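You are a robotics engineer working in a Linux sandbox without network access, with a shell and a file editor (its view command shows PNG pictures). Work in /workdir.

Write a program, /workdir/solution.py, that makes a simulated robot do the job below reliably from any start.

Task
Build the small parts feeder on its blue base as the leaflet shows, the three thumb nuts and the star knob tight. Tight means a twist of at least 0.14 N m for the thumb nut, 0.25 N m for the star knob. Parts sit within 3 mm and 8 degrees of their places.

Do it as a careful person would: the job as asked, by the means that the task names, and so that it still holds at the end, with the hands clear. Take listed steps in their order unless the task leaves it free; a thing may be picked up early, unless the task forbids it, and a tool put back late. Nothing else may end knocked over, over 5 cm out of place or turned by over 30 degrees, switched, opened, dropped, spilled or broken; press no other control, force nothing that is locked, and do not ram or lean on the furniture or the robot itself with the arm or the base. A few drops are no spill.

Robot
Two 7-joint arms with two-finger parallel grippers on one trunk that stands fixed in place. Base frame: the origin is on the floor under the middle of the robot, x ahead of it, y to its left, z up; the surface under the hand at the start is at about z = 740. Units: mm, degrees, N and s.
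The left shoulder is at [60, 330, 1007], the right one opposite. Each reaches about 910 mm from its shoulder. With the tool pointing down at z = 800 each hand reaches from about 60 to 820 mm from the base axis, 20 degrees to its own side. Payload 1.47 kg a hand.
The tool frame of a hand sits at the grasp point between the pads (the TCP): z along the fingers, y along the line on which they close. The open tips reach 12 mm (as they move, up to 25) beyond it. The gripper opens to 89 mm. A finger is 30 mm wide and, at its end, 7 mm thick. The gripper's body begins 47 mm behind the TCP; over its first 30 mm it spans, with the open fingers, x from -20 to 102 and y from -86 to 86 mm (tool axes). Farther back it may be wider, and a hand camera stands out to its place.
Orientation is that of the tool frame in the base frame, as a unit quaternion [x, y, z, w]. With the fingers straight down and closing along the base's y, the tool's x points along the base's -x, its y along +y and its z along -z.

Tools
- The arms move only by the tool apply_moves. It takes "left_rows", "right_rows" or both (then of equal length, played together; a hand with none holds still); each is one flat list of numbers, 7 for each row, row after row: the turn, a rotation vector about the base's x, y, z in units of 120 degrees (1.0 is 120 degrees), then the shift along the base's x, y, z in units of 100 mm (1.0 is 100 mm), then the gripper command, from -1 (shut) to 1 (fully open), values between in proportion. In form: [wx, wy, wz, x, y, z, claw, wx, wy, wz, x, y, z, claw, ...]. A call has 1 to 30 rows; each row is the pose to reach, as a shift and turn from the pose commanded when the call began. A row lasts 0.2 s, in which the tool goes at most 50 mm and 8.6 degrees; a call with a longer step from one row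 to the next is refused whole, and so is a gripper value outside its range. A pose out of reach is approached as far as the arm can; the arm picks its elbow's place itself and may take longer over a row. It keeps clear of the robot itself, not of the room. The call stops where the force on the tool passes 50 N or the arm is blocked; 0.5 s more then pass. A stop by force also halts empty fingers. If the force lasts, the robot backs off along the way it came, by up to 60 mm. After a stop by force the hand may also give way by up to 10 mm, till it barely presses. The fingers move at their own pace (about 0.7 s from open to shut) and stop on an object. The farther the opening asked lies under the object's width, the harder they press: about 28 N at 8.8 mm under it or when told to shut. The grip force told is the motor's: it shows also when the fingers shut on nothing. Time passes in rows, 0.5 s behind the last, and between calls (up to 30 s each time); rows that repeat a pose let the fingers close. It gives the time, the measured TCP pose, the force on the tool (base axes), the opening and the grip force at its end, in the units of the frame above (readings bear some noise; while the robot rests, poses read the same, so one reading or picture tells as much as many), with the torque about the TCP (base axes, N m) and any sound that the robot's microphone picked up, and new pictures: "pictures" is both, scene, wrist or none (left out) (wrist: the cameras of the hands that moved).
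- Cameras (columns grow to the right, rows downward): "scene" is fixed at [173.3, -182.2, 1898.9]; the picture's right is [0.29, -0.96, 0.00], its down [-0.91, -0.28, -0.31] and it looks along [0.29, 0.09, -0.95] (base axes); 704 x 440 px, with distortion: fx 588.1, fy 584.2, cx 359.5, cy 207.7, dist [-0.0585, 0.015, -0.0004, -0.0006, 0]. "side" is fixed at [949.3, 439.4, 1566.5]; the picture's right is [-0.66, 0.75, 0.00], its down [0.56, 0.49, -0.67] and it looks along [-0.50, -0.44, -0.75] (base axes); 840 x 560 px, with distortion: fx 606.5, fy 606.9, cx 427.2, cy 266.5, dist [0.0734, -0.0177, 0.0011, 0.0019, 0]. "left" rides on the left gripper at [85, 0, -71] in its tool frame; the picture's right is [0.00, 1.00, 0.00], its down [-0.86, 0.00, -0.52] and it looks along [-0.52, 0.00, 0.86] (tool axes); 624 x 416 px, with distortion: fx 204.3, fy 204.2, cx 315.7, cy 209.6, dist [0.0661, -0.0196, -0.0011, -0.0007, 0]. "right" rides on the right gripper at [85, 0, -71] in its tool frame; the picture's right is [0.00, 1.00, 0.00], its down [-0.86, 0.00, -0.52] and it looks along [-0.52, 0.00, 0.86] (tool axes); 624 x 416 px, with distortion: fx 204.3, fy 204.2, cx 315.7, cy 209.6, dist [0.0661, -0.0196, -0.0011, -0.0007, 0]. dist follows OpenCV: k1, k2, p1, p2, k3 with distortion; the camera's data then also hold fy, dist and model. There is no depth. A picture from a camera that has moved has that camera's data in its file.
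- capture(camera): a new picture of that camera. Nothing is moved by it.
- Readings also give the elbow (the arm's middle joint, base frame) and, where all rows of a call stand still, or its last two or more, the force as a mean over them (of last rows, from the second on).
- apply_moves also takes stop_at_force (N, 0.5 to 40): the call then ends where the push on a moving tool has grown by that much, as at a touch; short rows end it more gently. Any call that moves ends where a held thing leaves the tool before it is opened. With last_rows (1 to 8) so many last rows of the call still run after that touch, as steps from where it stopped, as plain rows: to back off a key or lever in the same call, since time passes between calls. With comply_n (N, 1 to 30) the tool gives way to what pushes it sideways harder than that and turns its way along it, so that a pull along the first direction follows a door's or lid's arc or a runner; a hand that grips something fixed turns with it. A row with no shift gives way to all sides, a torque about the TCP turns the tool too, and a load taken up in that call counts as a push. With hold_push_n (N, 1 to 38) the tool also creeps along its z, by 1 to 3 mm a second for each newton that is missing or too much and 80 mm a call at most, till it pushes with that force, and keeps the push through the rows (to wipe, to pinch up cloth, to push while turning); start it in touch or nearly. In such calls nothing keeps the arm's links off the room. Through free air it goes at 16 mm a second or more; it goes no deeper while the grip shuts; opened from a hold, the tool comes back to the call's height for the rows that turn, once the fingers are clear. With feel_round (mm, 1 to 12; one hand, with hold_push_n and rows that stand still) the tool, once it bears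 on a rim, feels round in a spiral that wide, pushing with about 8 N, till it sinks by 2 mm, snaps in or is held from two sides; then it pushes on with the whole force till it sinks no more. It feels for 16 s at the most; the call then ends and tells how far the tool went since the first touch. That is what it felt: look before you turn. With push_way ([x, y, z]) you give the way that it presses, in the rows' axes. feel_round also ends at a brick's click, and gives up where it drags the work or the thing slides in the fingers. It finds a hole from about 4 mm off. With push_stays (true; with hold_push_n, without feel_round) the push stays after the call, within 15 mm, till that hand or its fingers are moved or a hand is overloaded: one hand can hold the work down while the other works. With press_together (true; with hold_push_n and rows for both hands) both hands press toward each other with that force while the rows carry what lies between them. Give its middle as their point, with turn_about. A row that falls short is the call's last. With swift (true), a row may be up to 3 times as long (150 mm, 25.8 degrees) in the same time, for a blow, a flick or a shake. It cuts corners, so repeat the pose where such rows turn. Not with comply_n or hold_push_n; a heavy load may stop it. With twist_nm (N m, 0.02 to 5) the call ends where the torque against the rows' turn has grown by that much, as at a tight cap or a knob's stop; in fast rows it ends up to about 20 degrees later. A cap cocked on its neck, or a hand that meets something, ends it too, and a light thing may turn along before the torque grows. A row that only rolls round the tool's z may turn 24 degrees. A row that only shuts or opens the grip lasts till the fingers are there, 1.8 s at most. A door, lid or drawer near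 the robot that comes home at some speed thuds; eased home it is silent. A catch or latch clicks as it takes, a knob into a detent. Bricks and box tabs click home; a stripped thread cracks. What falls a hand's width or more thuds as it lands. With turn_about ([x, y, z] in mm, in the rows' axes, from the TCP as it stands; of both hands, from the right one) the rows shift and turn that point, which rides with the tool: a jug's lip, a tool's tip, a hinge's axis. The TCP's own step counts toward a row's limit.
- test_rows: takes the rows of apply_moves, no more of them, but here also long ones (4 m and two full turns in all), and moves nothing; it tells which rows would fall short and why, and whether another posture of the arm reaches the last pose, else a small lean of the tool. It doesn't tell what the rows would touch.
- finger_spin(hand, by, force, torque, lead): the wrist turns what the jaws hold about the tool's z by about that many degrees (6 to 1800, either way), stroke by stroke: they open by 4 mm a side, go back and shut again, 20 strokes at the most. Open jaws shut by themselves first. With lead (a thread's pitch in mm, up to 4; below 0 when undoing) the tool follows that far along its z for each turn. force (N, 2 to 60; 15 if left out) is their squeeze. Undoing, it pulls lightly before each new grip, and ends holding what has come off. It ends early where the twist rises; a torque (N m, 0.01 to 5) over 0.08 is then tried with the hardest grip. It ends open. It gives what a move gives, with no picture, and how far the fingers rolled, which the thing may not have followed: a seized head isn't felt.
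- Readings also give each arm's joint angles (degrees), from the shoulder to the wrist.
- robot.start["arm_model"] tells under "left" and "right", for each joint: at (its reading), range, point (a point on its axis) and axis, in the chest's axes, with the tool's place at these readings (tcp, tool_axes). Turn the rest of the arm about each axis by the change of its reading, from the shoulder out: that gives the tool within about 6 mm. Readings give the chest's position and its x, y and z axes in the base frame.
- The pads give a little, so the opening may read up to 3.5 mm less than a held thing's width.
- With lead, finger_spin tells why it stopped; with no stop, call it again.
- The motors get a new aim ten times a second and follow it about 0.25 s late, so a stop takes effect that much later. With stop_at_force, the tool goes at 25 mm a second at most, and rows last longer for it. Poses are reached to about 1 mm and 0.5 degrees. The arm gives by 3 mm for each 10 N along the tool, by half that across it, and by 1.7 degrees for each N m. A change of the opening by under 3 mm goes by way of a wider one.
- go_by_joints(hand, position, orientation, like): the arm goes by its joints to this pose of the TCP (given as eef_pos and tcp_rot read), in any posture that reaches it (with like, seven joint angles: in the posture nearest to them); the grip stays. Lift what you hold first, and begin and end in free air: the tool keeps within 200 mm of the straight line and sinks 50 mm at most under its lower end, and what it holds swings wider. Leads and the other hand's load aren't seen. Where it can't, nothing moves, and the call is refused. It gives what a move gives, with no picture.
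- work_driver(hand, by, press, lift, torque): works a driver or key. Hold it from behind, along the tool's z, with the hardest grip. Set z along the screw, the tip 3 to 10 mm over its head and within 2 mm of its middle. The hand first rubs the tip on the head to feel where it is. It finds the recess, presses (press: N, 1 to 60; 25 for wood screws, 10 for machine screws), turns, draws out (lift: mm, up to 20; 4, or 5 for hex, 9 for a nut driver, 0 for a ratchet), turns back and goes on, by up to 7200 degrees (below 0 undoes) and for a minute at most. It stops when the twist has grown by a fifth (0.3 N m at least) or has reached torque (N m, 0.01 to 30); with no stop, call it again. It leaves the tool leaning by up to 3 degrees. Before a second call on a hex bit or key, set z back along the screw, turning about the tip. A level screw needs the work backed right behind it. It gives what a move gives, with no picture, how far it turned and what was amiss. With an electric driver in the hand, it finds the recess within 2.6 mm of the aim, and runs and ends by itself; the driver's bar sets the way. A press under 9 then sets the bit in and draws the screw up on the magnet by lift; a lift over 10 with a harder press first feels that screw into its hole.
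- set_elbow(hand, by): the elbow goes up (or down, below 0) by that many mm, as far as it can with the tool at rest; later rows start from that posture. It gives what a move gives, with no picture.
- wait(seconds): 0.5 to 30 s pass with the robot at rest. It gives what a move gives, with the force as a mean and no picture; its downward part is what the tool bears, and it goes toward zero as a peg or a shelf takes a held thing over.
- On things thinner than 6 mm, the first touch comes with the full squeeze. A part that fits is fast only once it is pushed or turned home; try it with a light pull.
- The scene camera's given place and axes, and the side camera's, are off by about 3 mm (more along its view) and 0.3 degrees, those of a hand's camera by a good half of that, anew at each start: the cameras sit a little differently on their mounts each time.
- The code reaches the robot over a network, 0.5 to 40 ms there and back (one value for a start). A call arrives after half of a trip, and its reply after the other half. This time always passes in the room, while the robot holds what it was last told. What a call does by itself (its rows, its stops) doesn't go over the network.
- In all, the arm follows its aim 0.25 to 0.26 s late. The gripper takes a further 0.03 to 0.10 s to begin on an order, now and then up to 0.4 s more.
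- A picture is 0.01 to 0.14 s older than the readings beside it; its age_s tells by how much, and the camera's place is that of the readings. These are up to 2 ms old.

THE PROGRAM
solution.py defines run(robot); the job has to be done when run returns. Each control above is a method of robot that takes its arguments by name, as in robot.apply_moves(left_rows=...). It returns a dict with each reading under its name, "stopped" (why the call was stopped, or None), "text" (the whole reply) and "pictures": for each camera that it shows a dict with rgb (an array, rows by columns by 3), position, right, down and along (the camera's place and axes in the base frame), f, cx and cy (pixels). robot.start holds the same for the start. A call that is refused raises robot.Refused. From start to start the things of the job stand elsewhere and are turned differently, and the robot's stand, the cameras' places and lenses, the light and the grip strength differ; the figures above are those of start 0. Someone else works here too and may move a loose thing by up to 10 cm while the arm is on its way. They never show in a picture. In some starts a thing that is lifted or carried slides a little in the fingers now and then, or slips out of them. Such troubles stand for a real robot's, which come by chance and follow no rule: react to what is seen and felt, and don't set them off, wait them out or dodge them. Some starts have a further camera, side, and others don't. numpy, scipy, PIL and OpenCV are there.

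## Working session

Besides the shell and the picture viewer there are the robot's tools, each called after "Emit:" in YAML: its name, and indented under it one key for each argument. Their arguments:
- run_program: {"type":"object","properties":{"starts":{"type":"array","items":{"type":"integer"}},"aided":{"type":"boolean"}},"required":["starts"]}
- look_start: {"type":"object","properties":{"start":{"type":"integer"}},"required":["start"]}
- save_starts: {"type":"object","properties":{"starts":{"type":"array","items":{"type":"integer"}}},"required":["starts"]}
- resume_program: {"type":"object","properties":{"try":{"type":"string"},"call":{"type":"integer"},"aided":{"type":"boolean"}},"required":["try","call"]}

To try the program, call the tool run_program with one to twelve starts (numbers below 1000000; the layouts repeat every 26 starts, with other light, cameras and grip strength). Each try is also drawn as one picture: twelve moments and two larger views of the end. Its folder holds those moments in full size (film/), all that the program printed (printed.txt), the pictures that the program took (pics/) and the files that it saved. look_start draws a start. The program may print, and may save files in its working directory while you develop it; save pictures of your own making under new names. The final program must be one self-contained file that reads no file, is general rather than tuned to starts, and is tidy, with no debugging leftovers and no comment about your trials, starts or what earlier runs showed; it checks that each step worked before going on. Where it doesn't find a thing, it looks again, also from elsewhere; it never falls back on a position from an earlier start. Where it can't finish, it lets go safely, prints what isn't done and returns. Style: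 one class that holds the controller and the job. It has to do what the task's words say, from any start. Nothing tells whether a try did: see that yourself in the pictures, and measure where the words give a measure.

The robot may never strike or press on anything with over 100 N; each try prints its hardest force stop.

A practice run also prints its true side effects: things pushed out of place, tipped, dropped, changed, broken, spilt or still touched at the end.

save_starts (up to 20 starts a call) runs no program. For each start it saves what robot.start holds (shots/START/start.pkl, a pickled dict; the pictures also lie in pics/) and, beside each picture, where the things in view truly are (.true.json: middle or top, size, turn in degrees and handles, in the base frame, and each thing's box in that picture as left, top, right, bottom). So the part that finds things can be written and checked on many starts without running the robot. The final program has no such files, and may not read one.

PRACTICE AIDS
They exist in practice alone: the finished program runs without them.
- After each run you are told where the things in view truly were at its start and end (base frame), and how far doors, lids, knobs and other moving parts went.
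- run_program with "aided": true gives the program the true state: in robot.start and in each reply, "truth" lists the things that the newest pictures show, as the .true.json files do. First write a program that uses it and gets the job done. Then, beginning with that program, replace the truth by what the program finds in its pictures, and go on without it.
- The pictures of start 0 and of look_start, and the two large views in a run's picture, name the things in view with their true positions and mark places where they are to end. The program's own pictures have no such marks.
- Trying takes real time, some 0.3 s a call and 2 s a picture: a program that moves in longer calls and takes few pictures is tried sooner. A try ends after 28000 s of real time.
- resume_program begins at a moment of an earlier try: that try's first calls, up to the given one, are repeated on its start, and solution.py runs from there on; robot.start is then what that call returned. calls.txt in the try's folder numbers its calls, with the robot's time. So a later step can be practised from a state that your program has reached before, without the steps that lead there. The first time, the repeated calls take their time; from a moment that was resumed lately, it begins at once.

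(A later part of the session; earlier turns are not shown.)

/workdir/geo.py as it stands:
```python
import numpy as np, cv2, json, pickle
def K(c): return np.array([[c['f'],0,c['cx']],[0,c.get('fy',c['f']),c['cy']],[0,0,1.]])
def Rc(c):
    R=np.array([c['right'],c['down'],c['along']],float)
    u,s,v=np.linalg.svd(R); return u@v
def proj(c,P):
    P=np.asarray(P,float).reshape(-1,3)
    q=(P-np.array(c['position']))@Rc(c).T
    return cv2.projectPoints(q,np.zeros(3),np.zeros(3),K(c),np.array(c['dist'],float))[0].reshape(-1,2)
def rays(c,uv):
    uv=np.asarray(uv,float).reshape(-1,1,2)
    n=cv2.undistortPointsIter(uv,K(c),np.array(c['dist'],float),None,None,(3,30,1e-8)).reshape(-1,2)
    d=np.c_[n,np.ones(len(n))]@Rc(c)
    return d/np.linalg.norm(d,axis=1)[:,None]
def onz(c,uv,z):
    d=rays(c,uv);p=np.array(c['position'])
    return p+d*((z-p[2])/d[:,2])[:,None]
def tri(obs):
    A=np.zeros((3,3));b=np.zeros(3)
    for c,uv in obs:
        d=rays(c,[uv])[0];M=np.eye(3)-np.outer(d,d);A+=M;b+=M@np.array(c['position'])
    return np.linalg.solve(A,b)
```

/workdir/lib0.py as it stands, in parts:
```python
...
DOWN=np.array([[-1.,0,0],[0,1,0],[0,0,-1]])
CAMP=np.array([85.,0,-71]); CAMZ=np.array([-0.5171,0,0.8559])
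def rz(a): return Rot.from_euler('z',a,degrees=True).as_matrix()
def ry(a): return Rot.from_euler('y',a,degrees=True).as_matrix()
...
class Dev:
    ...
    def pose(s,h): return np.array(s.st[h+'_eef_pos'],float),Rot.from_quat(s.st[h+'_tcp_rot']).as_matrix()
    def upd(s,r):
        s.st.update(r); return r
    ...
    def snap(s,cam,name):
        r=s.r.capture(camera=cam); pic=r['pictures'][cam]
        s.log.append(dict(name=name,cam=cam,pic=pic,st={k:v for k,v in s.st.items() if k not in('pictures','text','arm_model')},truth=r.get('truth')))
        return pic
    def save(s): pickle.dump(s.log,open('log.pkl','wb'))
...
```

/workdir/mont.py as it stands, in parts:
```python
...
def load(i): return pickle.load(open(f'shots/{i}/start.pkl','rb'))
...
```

Emit:
run_program:
  starts: [0]
  aided: true

```text
start 0: the program ran to its end; ended at 20 s after 32 calls; force stops 0; side effects: none; picture: runs/003_start0/film.png
truly, at the start (base frame, mm): feeder base middle [532.0, -67.0, 757.0], turned 3.0 degrees; magnet coil middle [597.0, 72.0, 773.0], turned -1.0 degrees; spring pack middle [380.0, 32.0, 784.0], turned 106.0 degrees; spring pack middle [432.0, -220.0, 792.0], turned -89.0 degrees; spring pack middle [404.0, -172.0, 751.0], turned -75.0 degrees; drive plate middle [336.0, 268.0, 777.0], turned 107.0 degrees; drive cover middle [657.0, 319.0, 784.0], turned -97.0 degrees; small feeder bowl middle [432.0, -464.0, 762.0], turned 115.0 degrees; centre cone middle [439.0, 120.0, 749.0], turned 75.0 degrees; clamp washer middle [292.0, -255.0, 758.0], turned -90.0 degrees; track wiper middle [573.0, -195.0, 757.0], turned -26.0 degrees; air jet middle [417.0, -28.0, 757.0], turned 86.0 degrees; light gate middle [574.0, -305.0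, 749.0], turned 3.0 degrees; thumb nut middle [228.0, -50.0, 748.0], turned 12.0 degrees; thumb nut middle [349.0, 125.0, 747.0], turned 64.0 degrees; thumb nut middle [397.0, -129.0, 750.0], turned 92.0 degrees
truly, at the end (base frame, mm): feeder base middle [532.0, -67.0, 757.0], turned 3.0 degrees; magnet coil middle [597.0, 72.0, 773.0], turned -1.0 degrees; spring pack middle [380.0, 32.0, 784.0], turned 106.0 degrees; spring pack middle [432.0, -220.0, 792.0], turned -89.0 degrees; spring pack middle [404.0, -172.0, 751.0], turned -75.0 degrees; drive plate middle [336.0, 268.0, 777.0], turned 107.0 degrees; drive cover middle [657.0, 319.0, 784.0], turned -97.0 degrees; small feeder bowl middle [432.0, -464.0, 762.0], turned 115.0 degrees; centre cone middle [439.0, 120.0, 749.0], turned 75.0 degrees; clamp washer middle [292.0, -255.0, 758.0], turned -90.0 degrees; track wiper middle [573.0, -195.0, 757.0], turned -26.0 degrees; air jet middle [417.0, -28.0, 757.0], turned 86.0 degrees; light gate middle [574.0, -305.0, 749.0], turned 3.0 degrees; thumb nut middle [228.0, -50.0, 748.0], turned 12.0 degrees; thumb nut middle [349.0, 125.0, 747.0], turned 64.0 degrees; thumb nut middle [397.0, -129.0, 750.0], turned 92.0 degrees
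03382873535 [-2.23802675 -0.48941908 -0.39117923]
19.3 1.083799123764038 [-0.85802675  1.24058092  1.00882077]
20.4 1.0037164688110352 [-0.97802675  1.37058092  0.10882077]
taken dict_keys(['stopped', 'text', 'taken', 'truth', 'pictures']) [{'name': 'feeder base', 'centre': [532.0, -67.0, 757.0], 'size': [172.0, 179.0, 34.0], 'yaw': 3.0, 'tilt': 0, 'foot_top_z': [740.0, 774.0]}, {'name': 'magnet coil', 'centre': [597.0, 72.0, 773.0], 'size': [44.0, 36.0, 66.0], 'yaw': -1.0, 'tilt': 0, 'foot_top_z': [740.0, 806.0]}, {'name': 'spring pack', 'centre': [380.0, 32.0, 784.0], 'size': [33.0, 22.0, 89.0], 'yaw': 106.0, 'tilt': 0, 'foot_top_z': [740.0, 829.0]}, {'name': 'spring pack', 'centre': [432.0, -220.0, 792.0], 'size': [33.0, 22.0, 89.0], 'yaw': -89.0, 'tilt': 0, 'foot_top_z': [748.0, 837.0]}, {'name': 'spring pack', 'centre': [404.0, -172.0, 751.0], 'size': [33.0, 22.0, 89.0], 'yaw': -75.0, 'tilt': 90, 'foot_top_z': [740.0, 762.0]}, {'name': 'drive plate', 'centre': [336.0, 268.0, 777.0], 'size': [144.0, 144.0, 75.0], 'yaw': 107.0, 'tilt': 0, 'foot_top_z': [740.0, 815.0]}, {'name': 'drive cover', 'centre': [657.0, 319.0, 784.0], 'size': [164.0, 164.0, 88.0], 'yaw': -97.0, 'tilt': 0, 'foot_top_z': [740.0, 828.0]}, {'name': 'small feeder bowl', 'centre': [432.0, -464.0, 762.0], 'size': [217.0, 172.0, 44.0], 'yaw': 115.0, 'tilt': 0, 'foot_top_z': [740.0, 784.0]}, {'name': 'centre cone', 'centre': [439.0, 120.0, 749.0], 'size': [54.0, 54.0, 18.0], 'yaw': 75.0, 'tilt': 0, 'foot_top_z': [740.0, 758.0]}, {'name': 'clamp washer', 'centre': [292.0, -255.0, 758.0], 'size': [28.0, 28.0, 3.0], 'yaw': -90.0, 'tilt': 0, 'foot_top_z': [756.0, 759.0]}, {'name': 'track wiper', 'centre': [573.0, -195.0, 757.0], 'size': [36.0, 18.0, 34.0], 'yaw': -26.0, 'tilt': 0, 'foot_top_z': [740.0, 774.0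]}, {'name': 'air jet', 'centre': [417.0, -28.0, 757.0], 'size': [35.0, 18.0, 34.0], 'yaw': 86.0, 'tilt': 0, 'foot_top_z': [740.0, 774.0]}, {'name': 'light gate', 'centre': [574.0, -305.0, 749.0], 'size': [43.0, 18.0, 34.0], 'yaw': 3.0, 'tilt': 90, 'foot_top_z': [740.0, 758.0]}, {'name': 'thumb nut', 'centre': [228.0, -50.0, 748.0], 'size': [19.0, 19.0, 15.0], 'yaw': 12.0, 'tilt': 180, 'foot_top_z': [740.0, 755.0]}, {'name': 'thumb nut', 'centre': [349.0, 125.0, 747.0], 'size': [19.0, 19.0, 15.0], 'yaw': 64.0, 'tilt': 0, 'foot_top_z': [740.0, 755.0]}, {'name': 'thumb nut', 'centre': [397.0, -129.0, 750.0], 'size': [19.0, 19.0, 15.0], 'yaw': 92.0, 'tilt': 43, 'foot_top_z': [737.0, 762.0]}]
```

```bash
cd /workdir; ls runs/003_start0 runs/003_start0/*/ | head -70; head -c 3000 runs/003_start0/printed.txt; head -5 runs/003_start0/calls.txt; python3 - <<'E'
import pickle,cv2,numpy as np
from geo import *
L=pickle.load(open('runs/003_start0/log.pkl','rb'))
A=np.array([650,45,742.]);B=np.array([698,-372,742.]);up=np.array([147,18,267.])
out=[]
for e in L:
    _,u,v=e['name'].split('_');u=float(u);v=float(v)
    t=A+(B-A)*u+up*v
    ex=(B-A)/np.linalg.norm(B-A);ey=up/np.linalg.norm(up)
    g=np.linspace(-65,65,520)
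    P=t+g[None,:,None]*ex-g[:,None,None]*ey
    uv=proj(e['pic'],P).reshape(520,520,2).astype(np.float32)
    out.append((-v,u,cv2.remap(e['pic']['rgb'][:,:,::-1],uv[...,0],uv[...,1],cv2.INTER_CUBIC)))
out.sort(key=lambda x:x[:2]);ims=[o[2] for o in out]
cv2.imwrite('v/l1.png',np.vstack([np.hstack(ims[0:3]),np.hstack(ims[3:6])]))
cv2.imwrite('v/l2.png',np.vstack([np.hstack(ims[6:9]),np.hstack(ims[9:12])]))
cv2.imwrite('v/l3.png',np.hstack(ims[12:15]))
E
```

```text
runs/003_start0:
calls.txt
film
film.png
log.pkl
pics
printed.txt
solution.py

runs/003_start0/film/:
00_0s.png
01_0s.png
02_6s.png
03_6s.png
04_11s.png
05_11s.png
06_16s.png
07_16s.png
08_20s.png
09_20s.png
10_20s.png
11_20s.png

runs/003_start0/pics/:
000_left.json
000_left.png
000_right.json
000_right.png
000_scene.json
000_scene.png
000_side.json
000_side.png
004_right.json
004_right.png
006_right.json
006_right.png
008_right.json
008_right.png
010_right.json
010_right.png
012_right.json
012_right.png
015_right.json
015_right.png
017_right.json
017_right.png
019_right.json
019_right.png
021_right.json
021_right.png
023_right.json
023_right.png
026_right.json
026_right.png
028_right.json
028_right.png
030_right.json
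030_right.png
032_right.json
032_right.png
034_right.json
034_right.png
035_scene.json
035_scene.png
['Refused', 'start']
go left stopped None err [-0.2 -0.4 -3.5]
go right stopped None err [-2.5 -0.8  0.9]
t: 5.5
left_eef_pos: [349.7, 329.9, 1046.5]
left_tcp_rot: [0.0, 1.0, 0.0, 0.0]
left_wrist_force: [-0.9, 0.1, -0.8]
left_ft_torque: [0.01, -0.01, 0.02]
left_opening: 88.8
left_grip_force: 0.2
left_joint angles: [28.1, -40.6, -20.0, 136.3, -13.0, 82.8, -165.7]
left_elbow: [-67.5, 417.3, 1259.9]
right_eef_pos: [745.7, 5.6, 983.7]
right_tcp_rot: [-0.052, 0.964, 0.014, 0.259]
right_wrist_force: [0.0, -0.4, 0.2]
right_ft_torque: [0.04, 0.01, 0.03]
right_opening: 88.8
right_grip_force: 0.1
right_joint angles: [-114.5, -72.9, 90.1, 62.3, 76.9, 67.9, 175.8]
right_elbow: [224.1, -99.3, 1095.2]
right joints allow a turn about the tool's z of: [0.0, -360.0]
chest position: [-0.1, 0.2, 1007.0]
chest axes: [[1.0, 0.0002, 0.0], [-0.0002, 1.0, 0.0], [0.0, 0.0, 1.0]]
dict_keys(['stopped', 'text', 't', 'left_eef_pos', 'left_tcp_rot', 'left_wrist_force', 'left_ft_torque', 'left_opening', 'left_grip_force', 'left_joint angles', 'left_elbow', 'right_eef_pos', 'right_tcp_rot', 'right_wrist_force', 'right_ft_torque', 'right_opening', 'right_grip_force', 'right_joint angles', 'right_elbow', "right joints allow a turn about the tool's z of", 'chest position', 'chest axes', 'truth', 'pictures'])
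5.5 2.0156455039978027 [-2.49086973 -0.79222259  0.87244363]
6.5 0.9934680461883545 [-0.71086973  0.33777741  1.27244363]
go right stopped None err [0.6 1.7 2.3]
7.6 1.088357925415039 [0.56913027 1.66777741 2.27244363]
8.5 0.9144814014434814 [-1.05086973  0.69777741  1.17244363]
go right stopped None err [ 0.2  0.  -2.1]
9.5 1.1475775241851807 [ 0.22913027  0.02777741 -2.12755637]
go right stopped None err [-3.  -1.4 -2.1]
10.6 1.521364688873291 [-2.98086973 -1.41222259 -2.13755637]
11.6 0.9038097858428955 [-0.26086973 -1.24222259  1.06244363]
go right stopped None err [-1.3  2.2 -2.1]
12.5 0.9691364765167236 [-1.34086973  2.22777741 -2.13755637]
go right stopped None err [-3.7  1.2  0.6]
13.6 0.9712977409362793 [-3.72086973  1.19777741  0.56244363]
go right stopped None err [-1.3  1.3  2.7]
14.6 1.0308403968811035 [-1.30086973  1.26777741  2.66244363]
go right stopped None err [ 0.7 -0.6  2.6]
15.7 1.5658464431762695 [ 0.70197325 -0.64941908  2.60882077]
16.6 1.035987138748169 [-1.61802675  0.38058092  1.10882077]
go right stopped None err [-2.2 -0.5 -0.4]
17.6 0.8692803382873535 [-2.23802675 -0.48941908 -0.39117923]
19.3 1.083799123764038 [-0.85802675  1.24058092  1.00882077]
20.4 1.0037164688110352 [-0.97802675  1.37058092  0.10882077]
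taken dict_keys(['stopped', 'text', 'taken', 'truth', 'pictures']) [{'name': 'feeder base', 'centre': [532.0, -67.0, 757.0], 'size': [172.0, 179.0, 34.0], 'yaw': 3.0, 'tilt': 0, 'foot_top_z': [740.0, 774.0]}, {'name': 'magnet coil', 'centre': [597.0, 72.0, 773.0], 'size': [44.0, 36.0, 66.0], 'yaw': -1.0, 'tilt': 0, 'foot_top_z': [740.0, 806.0]}, {'name': 'spring pack', 'centre': [380.0, 32.0, 784.0], 'size': [33.0, 22.0, 89.0], 'yaw': 106.0, 1 2.6 s apply_moves
2 5.5 s apply_moves
3 5.5 s capture
4 6.5 s apply_moves
5 6.5 s capture
```

View /workdir/v/l1.png

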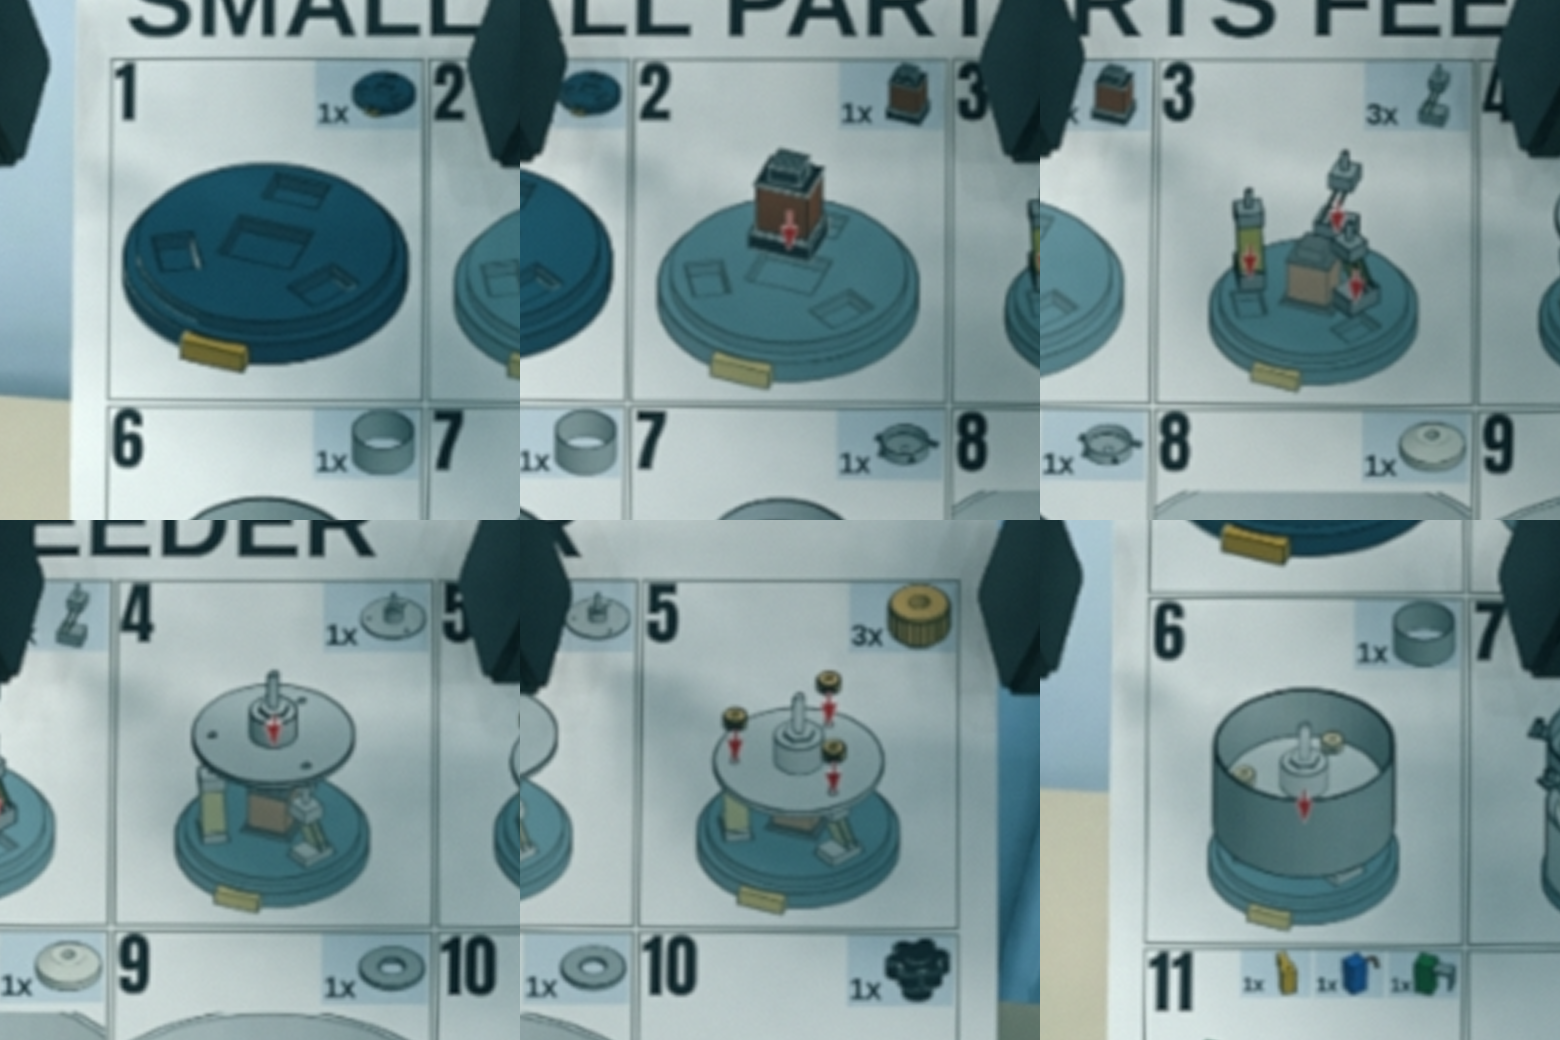

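View /workdir/v/l2.png

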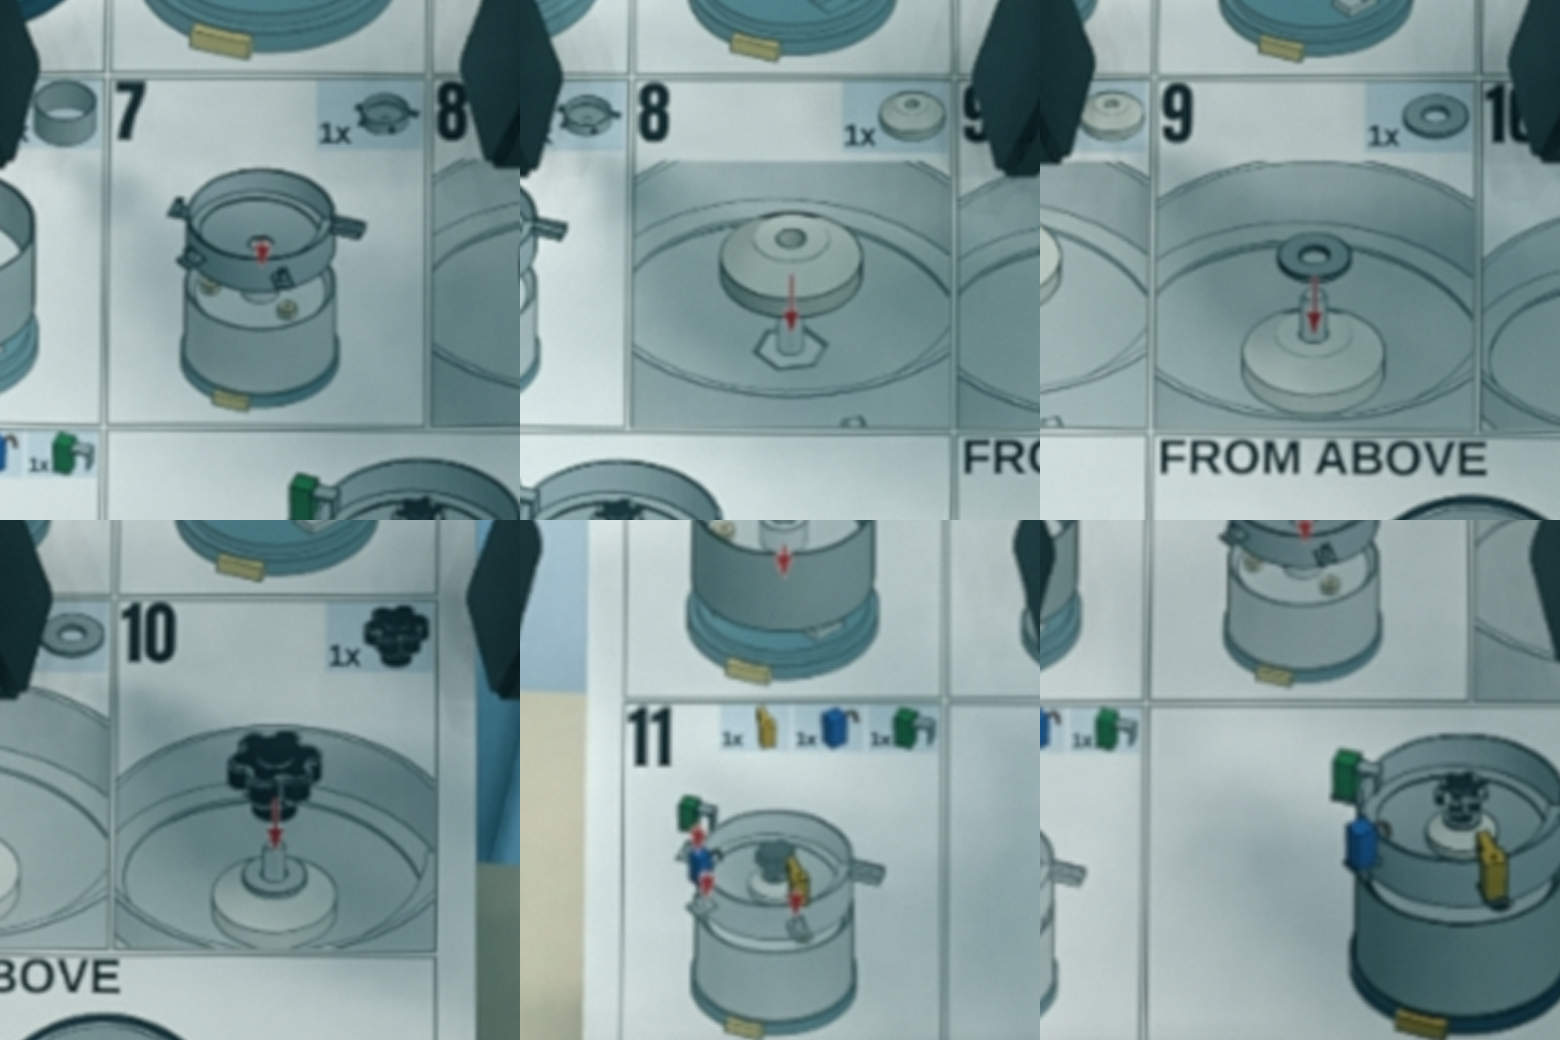

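View /workdir/v/l3.png

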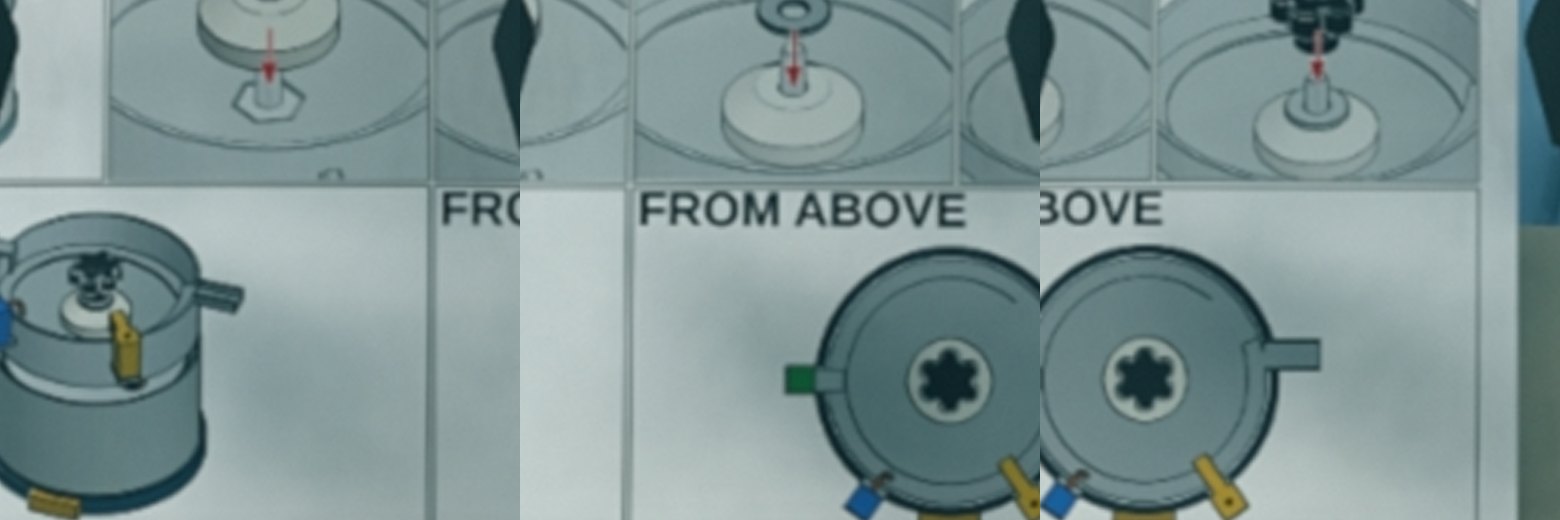

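```bash
cd /workdir; cat >> lib0.py <<'E'
SH={'left':np.array([60,330.]),'right':np.array([60,-330.])}
def wrap(a): return (a+180)%360-180
def azim(h,p): return np.degrees(np.arctan2(p[1]-SH[h][1],p[0]-SH[h][0]))
def yaw_of(R): return np.degrees(np.arctan2(-R[0,1],R[1,1]))
def travel(d,h,p,R,zs=900,w=None):
    """lift, turn the long way if needed, descend"""
    p0,R0=d.cmd[h]
    j7=d.st[h+'_joint angles'][6]
    y0=yaw_of(R0); y1=yaw_of(R)
    # relative yaw in (0,360): 0/360 is camera toward shoulder
    a0=azim(h,p0); a1=azim(h,p)
    rel0=180+j7*(1 if h=='left' else -1)*SGN
    rel0=rel0+wrap(y0-a0-rel0)
    rel1=(y1-a1)%360
    dy=(rel1+a1)-(rel0+a0)
    T0=rz(-y0)@R0; T1=rz(-y1)@R
    q0=np.array([*p0[:2],max(p0[2],zs)]); q1=np.array([*p[:2],max(p[2],zs)])
    poses=[]
    def seg(pa,pb,fa,fb):
        rv=Rot.from_matrix(T1@T0.T).as_rotvec(degrees=True)
        n=int(np.ceil(max(np.linalg.norm(pb-pa)/45,(abs(dy)+np.linalg.norm(rv))*(fb-fa)/8.3,1)))
        for i in range(1,n+1):
            f=fa+(fb-fa)*i/n
            poses.append((pa+(pb-pa)*i/n,rz(y0+dy*f)@Rot.from_rotvec(rv*f,degrees=True).as_matrix()@T0))
    seg(p0,q0,0,0);seg(q0,q1,0,1);seg(q1,np.array(p),1,1)
    poses+= [poses[-1]]*2
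    g=d.grip[h] if w is None else w/44.5-1
    g=float(np.clip(g,-1,1)); d.grip[h]=g
    while poses:
        ch,poses=poses[:20],poses[20:]
        pc,Rc=d.cmd[h]
        rows=[float(x) for pp,RR in ch for x in [*(Rot.from_matrix(RR@Rc.T).as_rotvec(degrees=True)/120),*((pp-pc)/100),g]]
        r=d.upd(d.r.apply_moves(**{h+'_rows':rows}))
        d.cmd[h]=ch[-1]
        pm,Rm=d.pose(h); e=np.linalg.norm(pm-ch[-1][0]); ea=Rot.from_matrix(Rm@ch[-1][1].T).magnitude()*57.3
        if r['stopped'] or e>8 or ea>3:
            print('travel',h,r['stopped'],round(e,1),round(ea,1),d.st[h+'_joint angles'],[l for l in r['text'].split('\n') if not l.startswith(('left_','right_','chest','t:'))])
            d.cmd[h]=(pm,Rm); return False
    return True
SGN=1
def hand_pts(p,R):
    P=[[x,y,z] for x in(-15,15) for y in(-52,-44,44,52) for z in(12,-10)]+[[x,y,-47] for x in(-20,20) for y in(-86,-40,0,40,86)]+[[x,y,-52] for x in (70,105) for y in(-20,20)]
    return np.array(P)@R.T+p
def free(p,R,truth,m=8):
    P=hand_pts(p,R)
    if P[:,2].min()<762: return False
    if ((P[:,0]>640-0.115*(P[:,1]-45)+(P[:,2]-742)*0.5-25)&(P[:,1]<90)).any(): return False
    for t in truth:
        r=max(t['size'][:2] if t['tilt']==0 else t['size'])/2*1.15+m
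        if ((np.linalg.norm(P[:,:2]-t['centre'][:2],axis=1)<r)&(P[:,2]<t['foot_top_z'][1]+m)).any(): return False
    return True
E
cat lib0.py > solution.py; cat >> solution.py <<'E'
def run(robot):
    d=Dev(robot)
    T=robot.start['truth']
    T.append(dict(name='star knob',centre=[535,128,757],size=[42,42,34],tilt=0,yaw=0,foot_top_z=[740,775]))
    park={'left':[250,520,1050],'right':[250,-520,1050]}
    for h in ('left','right'):
        print(h,d.st[h+'_joint angles'])
        R=rz(azim(h,park[h])+(40 if h=='left' else -40))@DOWN
        travel(d,h,np.array(park[h],float),R,1000)
        print(h,d.st[h+'_joint angles'])
    d.snap('scene','scene');d.snap('side','side')
    for h in ('left','right'):
      for k,t in enumerate(T):
        c=np.array(t['centre'],float)
        if (c[1]>0)!=(h=='left'): continue
        big=max(t['size'])>100
        rels=[30,130,230,330] if k%2 else [330,230,130,30]
        for rel in rels:
          for tilt,off in ((0,12),(28,52)):
            R=rz(azim(h,c)+rel)@ry(-tilt)@DOWN
            v=rz(azim(h,c)+rel)@np.array([np.sin(np.radians(off)),0,-np.cos(np.radians(off))])
            for dist in range(150 if big else 70,260,5):
                p=c-v*dist-R@CAMP
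                if free(p,R,T): break
            else: continue
            if np.linalg.norm((p-R[:,2]*247)[:2]-SH[h])>700: continue
            t0=time.time()
            ok=travel(d,h,p,R,890 )
            print(t['name'],rel,tilt,dist,ok,d.st[h+'_joint angles'],(d.pose(h)[0]-p).round(1),d.st['t'],round(time.time()-t0,1))
            d.snap(h,f"{k}|{t['name']}|{rel}|{tilt}")
      R=rz(azim(h,park[h])+(40 if h=='left' else -40))@DOWN
      travel(d,h,np.array(park[h],float),R,1000)
    d.save()
E
python3 -c "
from geo import *
s=pickle.load(open('shots/0/start.pkl','rb'))['pictures']
print(tri([(s['scene'],(266,178)),(s['side'],(451,357)),(s['left'],(340,213))]))"
```

```text
[529.42406754 123.66379861 770.1722796 ]
```

Emit:
run_program:
  starts: [0]
  aided: true

```text
start 0: the program ran to its end; ended at 584 s after 336 calls; force stops 0; side effects: none; picture: runs/004_start0/film.png
truly, at the start (base frame, mm): feeder base middle [532.0, -67.0, 757.0], turned 3.0 degrees; magnet coil middle [597.0, 72.0, 773.0], turned -1.0 degrees; spring pack middle [380.0, 32.0, 784.0], turned 106.0 degrees; spring pack middle [432.0, -220.0, 792.0], turned -89.0 degrees; spring pack middle [404.0, -172.0, 751.0], turned -75.0 degrees; drive plate middle [336.0, 268.0, 777.0], turned 107.0 degrees; drive cover middle [657.0, 319.0, 784.0], turned -97.0 degrees; small feeder bowl middle [432.0, -464.0, 762.0], turned 115.0 degrees; centre cone middle [439.0, 120.0, 749.0], turned 75.0 degrees; clamp washer middle [292.0, -255.0, 758.0], turned -90.0 degrees; track wiper middle [573.0, -195.0, 757.0], turned -26.0 degrees; air jet middle [417.0, -28.0, 757.0], turned 86.0 degrees; light gate middle [574.0, -305.0, 749.0], turned 3.0 degrees; thumb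 nut middle [228.0, -50.0, 748.0], turned 12.0 degrees; thumb nut middle [349.0, 125.0, 747.0], turned 64.0 degrees; thumb nut middle [397.0, -129.0, 750.0], turned 92.0 degrees
truly, at the end (base frame, mm): feeder base middle [532.0, -67.0, 757.0], turned 3.0 degrees; magnet coil middle [597.0, 72.0, 773.0], turned -1.0 degrees; spring pack middle [380.0, 32.0, 784.0], turned 106.0 degrees; spring pack middle [432.0, -220.0, 792.0], turned -89.0 degrees; spring pack middle [404.0, -172.0, 751.0], turned -75.0 degrees; drive plate middle [336.0, 268.0, 777.0], turned 107.0 degrees; drive cover middle [657.0, 319.0, 784.0], turned -97.0 degrees; small feeder bowl middle [432.0, -464.0, 762.0], turned 115.0 degrees; centre cone middle [439.0, 120.0, 749.0], turned 75.0 degrees; clamp washer middle [292.0, -255.0, 758.0], turned -90.0 degrees; track wiper middle [573.0, -195.0, 757.0], turned -26.0 degrees; air jet middle [417.0, -28.0, 757.0], turned 86.0 degrees; light gate middle [574.0, -305.0, 749.0], turned 3.0 degrees; thumb nut middle [228.0, -50.0, 748.0], turned 12.0 degrees; thumb nut middle [349.0, 125.0, 747.0], turned 64.0 degrees; thumb nut middle [397.0, -129.0, 750.0], turned 92.0 degrees
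42.2, -59.9, -94.5, 137.8, -102.7, 65.5, -82.8] [-1.2  0.3  2.7] 471.1 1.7
light gate 330 0 105 True [122.9, -74.3, -99.2, 99.1, -75.8, 78.5, -113.7] [-2.3 -0.8  2.9] 474.9 3.3
light gate 330 28 90 True [113.7, -64.9, -101.7, 125.7, -106.1, 65.0, -86.4] [-5.2 -1.8  3.3] 477.8 2.1
light gate 230 0 100 True [107.9, -62.1, -102.0, 121.0, -70.7, 66.6, -10.9] [ 2.   2.6 -0.9] 483.7 4.6
light gate 230 28 90 True [138.7, -58.4, -113.5, 98.4, -63.5, 93.5, -8.8] [-0.8 -0.4  3.4] 486.6 2.3
light gate 130 0 120 True [126.7, -37.1, -115.2, 123.3, -45.6, 49.4, 87.0] [-0.8  0.4  2.4] 492.7 4.2
light gate 130 28 90 True [127.6, -57.4, -117.1, 101.0, -29.1, 70.1, 66.7] [ 0.6 -1.8  2.2] 495.6 1.8
light gate 30 0 105 True [151.3, -40.7, -140.4, 102.8, -33.0, 48.5, 173.5] [-0.5 -2.6 -0.8] 501.7 3.6
light gate 30 28 115 True [132.7, -27.3, -134.6, 135.7, -10.5, 2.7, 148.4] [-1.5  1.2  1.7] 504.6 1.9
thumb nut 30 0 100 True [88.4, 5.7, -23.7, 147.5, 5.7, 27.4, 150.5] [-3.  -1.9  3.6] 509.0 3.0
thumb nut 30 28 90 True [146.5, -19.8, -94.0, 169.1, 6.8, -12.7, 132.3] [-2.8  2.7  1.2] 512.0 2.0
thumb nut 130 0 100 True [119.0, -15.4, -57.2, 164.2, -28.9, 27.7, 79.6] [ 0.5 -2.   1.2] 517.9 4.9
thumb nut 130 28 90 True [150.5, -27.9, -101.0, 146.2, -11.1, 50.6, 52.8] [-0.2 -2.9  4.7] 520.9 2.2
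thumb nut 230 0 100 True [123.1, -56.0, -85.9, 159.5, -73.4, 59.9, -9.9] [-0.9 -2.2 -0.3] 526.7 3.7
thumb nut 230 28 90 True [167.3, -27.3, -101.7, 143.3, -48.7, 67.8, -5.5] [-3.  -3.2  0.8] 529.7 1.6
thumb nut 330 0 100 True [147.2, -68.3, -91.9, 140.9, -77.5, 71.7, -103.5] [-3.9 -0.1  4.3] 535.5 4.2
thumb nut 330 28 90 True [138.8, -60.0, -88.9, 161.6, -110.1, 64.8, -77.1] [-0.9 -1.9  0.8] 538.5 1.7
thumb nut 30 0 120 True [90.0, 20.5, -55.1, 133.0, 28.2, 38.4, 132.7] [-0.9 -2.5  1.5] 550.4 6.5
thumb nut 30 28 110 True [125.2, -19.2, -103.2, 159.8, -5.6, -5.3, 142.2] [-2.2  0.5  2.8] 553.4 1.5
thumb nut 130 0 100 True [129.1, -20.8, -95.7, 150.6, -39.3, 34.1, 86.4] [-1.2 -2.1  3.4] 559.4 3.4
thumb nut 130 28 100 True [132.7, -45.8, -106.6, 130.6, -27.0, 59.8, 66.3] [-4.  -1.   1.8] 562.3 2.1
thumb nut 230 0 185 True [109.2, -60.9, -75.8, 142.4, -61.4, 75.5, -9.5] [-1.9 -1.9  2.9] 567.8 3.8
thumb nut 230 28 100 True [149.2, -47.9, -103.8, 125.6, -59.1, 85.9, -0.6] [-0.1  2.8  3.2] 570.4 1.6
thumb nut 330 0 125 True [128.7, -75.1, -89.2, 128.2, -77.9, 81.0, -105.0] [-2.7 -2.   1.2] 576.0 3.9
thumb nut 330 28 110 True [120.4, -67.8, -89.0, 152.2, -107.7, 72.9, -80.9] [-1.3 -0.5  3.4] 578.8 1.7
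```

```bash
cd /workdir; ls runs; cut -c1-260 runs/004*/printed.txt | head -70
```

```text
003_start0
004_start0
left [39.9, -12.6, -1.3, 113.4, -0.3, 79.1, -141.3]
left [-0.6, -50.6, -28.8, 137.5, -21.8, 89.4, -114.5]
right [-57.2, -27.0, 43.4, 126.1, 18.8, 75.0, 157.8]
right [0.3, -50.3, -28.9, 137.1, -21.9, 89.7, -113.9]
magnet coil 30 0 160 True [30.3, 40.9, -9.8, 77.3, 7.2, 62.3, -156.2] [ 4.1 -2.3 -0.5] 16.5 3.7
magnet coil 30 28 100 True [47.5, 31.4, -23.0, 114.0, -15.9, 13.7, -131.1] [ 0.9 -0.2  1.6] 18.8 2.0
magnet coil 130 0 100 True [47.9, 32.4, -30.2, 107.1, 22.0, 46.3, -69.6] [-2.1 -0.8 -0.8] 24.7 4.9
magnet coil 130 28 85 True [53.6, 51.2, -34.3, 78.2, 5.5, 75.5, -52.0] [-1.7 -1.5 -0.5] 27.4 2.4
magnet coil 230 0 100 True [71.8, 39.2, -47.1, 105.6, 36.1, 51.4, 31.7] [-2.  -0.4  0.1] 33.3 5.7
magnet coil 230 28 140 True [36.8, 57.0, -35.8, 60.1, 44.4, 96.4, 27.4] [-1.1 -1.7 -0.8] 36.0 2.2
magnet coil 330 0 185 True [65.1, 54.6, -61.8, 75.4, 47.6, 77.0, 128.3] [ 1.1 -0.4  0. ] 41.3 4.9
magnet coil 330 28 135 True [73.5, 38.0, -56.6, 114.1, 78.5, 43.1, 92.9] [-2.9  1.  -1.1] 43.6 1.7
spring pack 330 0 85 True [106.1, 39.7, -64.2, 119.5, 47.1, 51.8, 121.9] [-1.3  3.5  3.1] 46.8 2.5
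spring pack 330 28 75 True [104.5, 20.4, -58.7, 137.7, 84.8, 27.2, 81.6] [1.  0.9 1.2] 49.7 2.1
spring pack 230 0 75 True [115.3, 14.0, -62.2, 143.6, 23.7, 32.1, 40.5] [-1.5  0.6 -0.7] 55.7 5.6
spring pack 230 28 75 True [158.4, -35.6, -116.2, 124.4, -12.2, 58.8, 57.8] [-3.  -0.2 -1.6] 58.6 2.5
spring pack 130 0 75 True [132.2, -41.7, -99.0, 140.3, -58.9, 50.1, -16.2] [-3.2  2.4 -1.6] 64.2 5.3
spring pack 130 28 75 True [168.2, -38.1, -113.8, 119.9, -51.1, 80.1, -10.1] [ 0.8 -0.3 -0.6] 67.0 2.1
spring pack 30 0 85 True [151.6, -61.5, -100.7, 116.7, -67.7, 68.8, -111.7] [ 1.1  1.2 -0.3] 72.7 4.8
spring pack 30 28 75 True [143.6, -49.2, -98.2, 137.9, -98.4, 54.8, -83.0] [-0.8  0.5 -0.4] 75.4 2.6
drive plate 30 0 150 True [86.4, -65.5, -73.5, 149.0, -63.5, 77.1, -106.9] [-2.   1.6  0.2] 78.6 2.6
drive plate 30 28 150 True [70.5, -68.4, -56.4, 176.6, -85.1, 70.2, -84.9] [ 2.7 -1.   0.2] 80.7 1.8
drive plate 130 0 150 True [56.3, -58.0, -57.1, 164.6, -50.7, 67.2, -20.4] [-0.3  1.  -1.1] 85.3 3.7
drive plate 130 28 150 True [85.8, -10.0, -59.2, 143.5, -25.7, 68.5, -18.4] [ 0.5 -0.6  0.1] 87.5 1.7
drive plate 230 0 150 True [48.7, -39.7, -30.7, 167.7, -24.8, 50.6, 77.6] [-0.   0.3 -1. ] 92.0 3.3
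drive plate 230 28 150 True [70.9, -17.1, -71.5, 144.9, 1.9, 62.7, 39.5] [-0.2  1.6 -0.8] 94.2 1.4
drive plate 330 0 150 True [30.6, -16.2, -13.3, 154.0, -5.7, 42.0, 159.3] [ 0.7 -2.5 -0.5] 98.7 3.0
travel left None 9.0 0.3 [30.6, -60.1, -57.4, 181.2, -48.3, 32.1, 161.9] ["left hand out of reach, approached as far as the arm can: row 6 (row 6: the arm would meet the robot's body; short by 8.0 mm and 0.0 degrees)", "left joints allow a turn about the tool'
drive plate 330 28 150 False [30.6, -60.1, -57.4, 181.2, -48.3, 32.1, 161.9] [-1.2  0.5  8.9] 100.8 2.0
drive cover 330 0 150 True [34.2, 50.5, -47.7, 75.7, 37.2, 69.8, 133.6] [-0.3 -0.4 -1.2] 104.0 2.6
drive cover 330 28 155 True [38.7, 26.2, -43.6, 116.8, 64.8, 34.6, 98.7] [ 1.1 -2.6 -1.9] 106.1 1.7
drive cover 230 0 150 True [37.3, 29.7, -37.0, 102.2, 21.0, 55.1, 40.9] [ 0.4 -1.7 -1.4] 110.7 3.0
drive cover 230 28 155 True [4.5, 56.8, -25.1, 52.7, 36.6, 97.9, 32.3] [ 2.   0.3 -0.9] 112.8 1.7
drive cover 130 0 150 True [15.2, 25.7, -21.0, 102.9, 10.9, 53.4, -61.2] [-0.7  0.9  0.5] 117.4 3.8
drive cover 130 28 155 True [21.2, 55.8, -23.7, 55.3, -0.9, 91.2, -46.9] [-0.   1.8 -1.1] 119.5 1.5
drive cover 30 0 150 True [-0.5, 40.3, -0.8, 77.4, 0.3, 62.3, -151.9] [ 0.8 -2.2 -0.7] 124.1 3.2
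drive cover 30 28 155 True [16.6, 19.3, -13.7, 120.4, -32.4, 20.2, -117.5] [ 1.2 -0.2  0.4] 126.2 1.8
centre cone 330 0 115 True [61.6, 22.5, -29.5, 123.2, 17.6, 38.3, 141.1] [ 3.7 -0.7  0.4] 136.5 6.9
centre cone 330 28 100 True [71.9, 15.6, -39.3, 140.2, 87.9, 20.2, 74.2] [ 2.2  0.6 -0.5] 139.4 2.4
centre cone 230 0 175 True [78.5, -1.2, -44.3, 139.7, -1.6, 41.2, 56.7] [ 4.  -1.4 -1.8] 144.9 5.0
centre cone 230 28 100 True [62.9, 29.2, -43.3, 118.9, 40.3, 69.5, 15.9] [ 2.2 -0.8 -1.1] 147.4 1.7
centre cone 130 0 115 True [74.0, 8.7, -50.7, 143.8, 13.3, 31.2, -66.5] [0.4 1.3 0.8] 153.5 3.3
centre cone 130 28 90 True [75.4, 28.5, -42.9, 123.0, -0.9, 55.3, -45.3] [ 2.6 -0.6 -0.8] 156.4 1.6
centre cone 30 0 100 True [60.0, 27.0, -35.4, 122.3, 25.5, 37.9, -171.7] [ 3.5 -0.1 -1.2] 162.3 4.8
centre cone 30 28 90 True [71.6, 20.0, -48.4, 142.5, -60.8, -1.9, -89.1] [-0.5 -2.1 -1.9] 165.2 2.4
thumb nut 330 0 120 True [69.5, 8.3, -29.1, 141.7, 7.7, 31.4, 149.0] [-0.7 -1.1 -2.4] 176.2 10.0
thumb nut 330 28 170 True [68.2, -28.1, -52.9, 173.6, -12.0, 5.7, 141.7] [-1.3 -0.5  0.6] 179.0 1.8
thumb nut 230 0 105 True [108.9, -11.4, -69.7, 159.1, -24.4, 26.8, 76.4] [ 1.5 -0.6 -0.5] 184.7 5.3
thumb nut 230 28 180 True [132.2, -35.9, -105.4, 126.2, -16.5, 66.3, 54.7] [ 2.3  0.  -0.4] 187.4 2.2
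thumb nut 130 0 165 True [103.5, -55.3, -75.1, 151.5, -60.0, 66.4, -11.9] [-0.1 -0.4 -0.3] 192.9 4.5
thumb nut 130 28 165 True [158.1, -34.7, -104.9, 125.9, -46.0, 80.8, -4.4] [ 1.4  1.4 -0.2] 195.5 2.5
thumb nut 30 0 120 True [128.4, -66.4, -92.0, 134.8, -73.9, 72.3, -104.8] [ 1.7 -0.9 -1.8] 201.2 5.0
thumb nut 30 28 110 True [118.4, -57.9, -87.5, 158.4, -106.0, 64.0, -76.7] [1.1 1.7 0.1] 204.1 2.3
star knob 330 0 145 True [170.2, -35.4, -138.2, 102.4, -28.9, 53.5, 171.9] [ 1.7 -0.7 -1.9] 215.5 9.9
star knob 330 28 85 True [160.6, -31.7, -141.3, 129.9, -18.2, 3.0, 156.3] [ 0.8 -0.  -1.5] 218.3 2.1
star knob 230 0 95 True [149.9, -38.5, -118.5, 123.2, -48.0, 47.3, 89.2] [ 2.4 -0.5  1.1] 224.2 5.3
star knob 230 28 75 True [147.7, -56.6, -116.9, 104.0, -29.2, 67.3, 68.6] [-0.6 -2.9 -0.2] 227.1 1.8
star knob 130 0 90 True [128.2, -60.7, -103.5, 120.9, -69.6, 64.8, -11.7] [ 2.8  0.3 -2.4] 233.0 5.1
star knob 130 28 115 True [163.6, -58.4, -113.7, 92.0, -61.5, 96.6, -9.6] [ 3.4 -2.7  1.2] 235.8 1.9
star knob 30 0 145 True [143.2, -70.2, -96.6, 98.5, -71.0, 81.0, -113.8] [ 1.8 -1.4 -2.6] 241.2 3.2
star knob 30 28 135 True [131.8, -61.0, -95.8, 129.8, -100.2, 67.2, -85.0] [ 1.1 -2.8  0.9] 243.8 2.0
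feeder base 330 0 150 True [35.5, 31.2, -10.5, 97.3, 6.9, 51.9, -156.8] [0.6 1.7 1.5] 253.4 3.3
feeder base 330 28 150 True [56.5, 16.3, -26.6, 132.4, -41.1, 12.0, -107.7] [-2.7  2.1 -1.3] 255.9 2.2
feeder base 230 0 150 True [48.6, 19.4, -25.6, 118.1, 11.9, 44.6, -63.3] [ 2.6 -0.6 -1. ] 261.4 4.7
feeder base 230 28 150 True [56.2, 43.2, -25.7, 83.9, -2.4, 76.2, -44.5] [-0.1 -1.1 -4.2] 264.0 2.2
feeder base 130 0 150 True [72.7, 22.7, -41.3, 117.9, 20.7, 46.5, 39.9] [ 1.  -0.9 -0.3] 269.6 4.3
feeder base 130 28 150 True [44.0, 45.3, -33.8, 81.6, 38.8, 86.9, 22.8] [ 0.2 -3.3  0.7] 272.1 2.4
feeder base 30 0 150 True [74.0, 45.0, -53.8, 95.6, 40.8, 61.0, 128.1] [-1.7  1.8 -2.1] 277.6 5.3
feeder base 30 28 150 True [76.5, 23.6, -50.7, 127.8, 74.6, 31.5, 88.3] [-1.5  1.8 -0.9] 280.2 1.8
spring pack 30 0 75 True [81.9, 27.0, -61.1, 131.1, 36.9, 41.4, 127.7] [-0.9 -1.6 -0.8] 283.1 2.6
```

```bash
cd /workdir; cat >> geo.py <<'E'
def virt(c,ctr,half,n,up=(0,0,1)):
    """virtual pinhole camera at c's place, aimed at ctr, n px wide covering +-half mm"""
    p=np.array(c['position'],float);a=np.array(ctr,float)-p;d=np.linalg.norm(a);a/=d
    r=np.cross(a,up); r/=np.linalg.norm(r); dn=np.cross(a,r); f=n/2/half*d
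    g=(np.arange(n)-(n-1)/2)/f
    P=p+a+g[None,:,None]*r+g[:,None,None]*dn
    uv=proj(c,P).reshape(n,n,2).astype(np.float32)
    im=cv2.remap(c['rgb'],uv[...,0],uv[...,1],cv2.INTER_CUBIC)
    return dict(position=p,right=r,down=dn,along=a,f=f,fy=f,cx=(n-1)/2,cy=(n-1)/2,dist=np.zeros(5),rgb=im)
def grid(ims,cols):
    ims=list(ims)
    while len(ims)%cols: ims.append(np.zeros_like(ims[0]))
    return np.vstack([np.hstack(ims[i:i+cols]) for i in range(0,len(ims),cols)])
def wr(name,rgb): cv2.imwrite(name,np.ascontiguousarray(rgb[:,:,::-1]))
E
cat > show1.py <<'E'
from geo import *
import sys
L=pickle.load(open('runs/004_start0/log.pkl','rb'))
T=json.load(open('shots/0/pics/000_side.true.json'))['things']
T.append(dict(name='star knob',centre=[530,124,757],size=[42,42,34],tilt=0,yaw=0,foot_top_z=[740,775]))
def views(k): return [e for e in L if e['name'].startswith(f'{k}|')]
if __name__=='__main__':
  for k,t in enumerate(T):
    ims=[virt(e['pic'],t['centre'],max(t['size'])*0.72,390)['rgb'] for e in views(k)]
    ims=ims[0::2]+ims[1::2]
    print(k,t['name'],len(ims))
    wr(f'v/p{k}.png',grid(ims,4))
E
python3 show1.py
```

```text
0 feeder base 8
1 magnet coil 8
2 spring pack 8
3 spring pack 8
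4 spring pack 8
5 drive plate 8
6 drive cover 8
7 small feeder bowl 8
8 centre cone 8
9 clamp washer 8
10 track wiper 8
11 air jet 8
12 light gate 8
13 thumb nut 8
14 thumb nut 8
15 thumb nut 8
16 star knob 8
```

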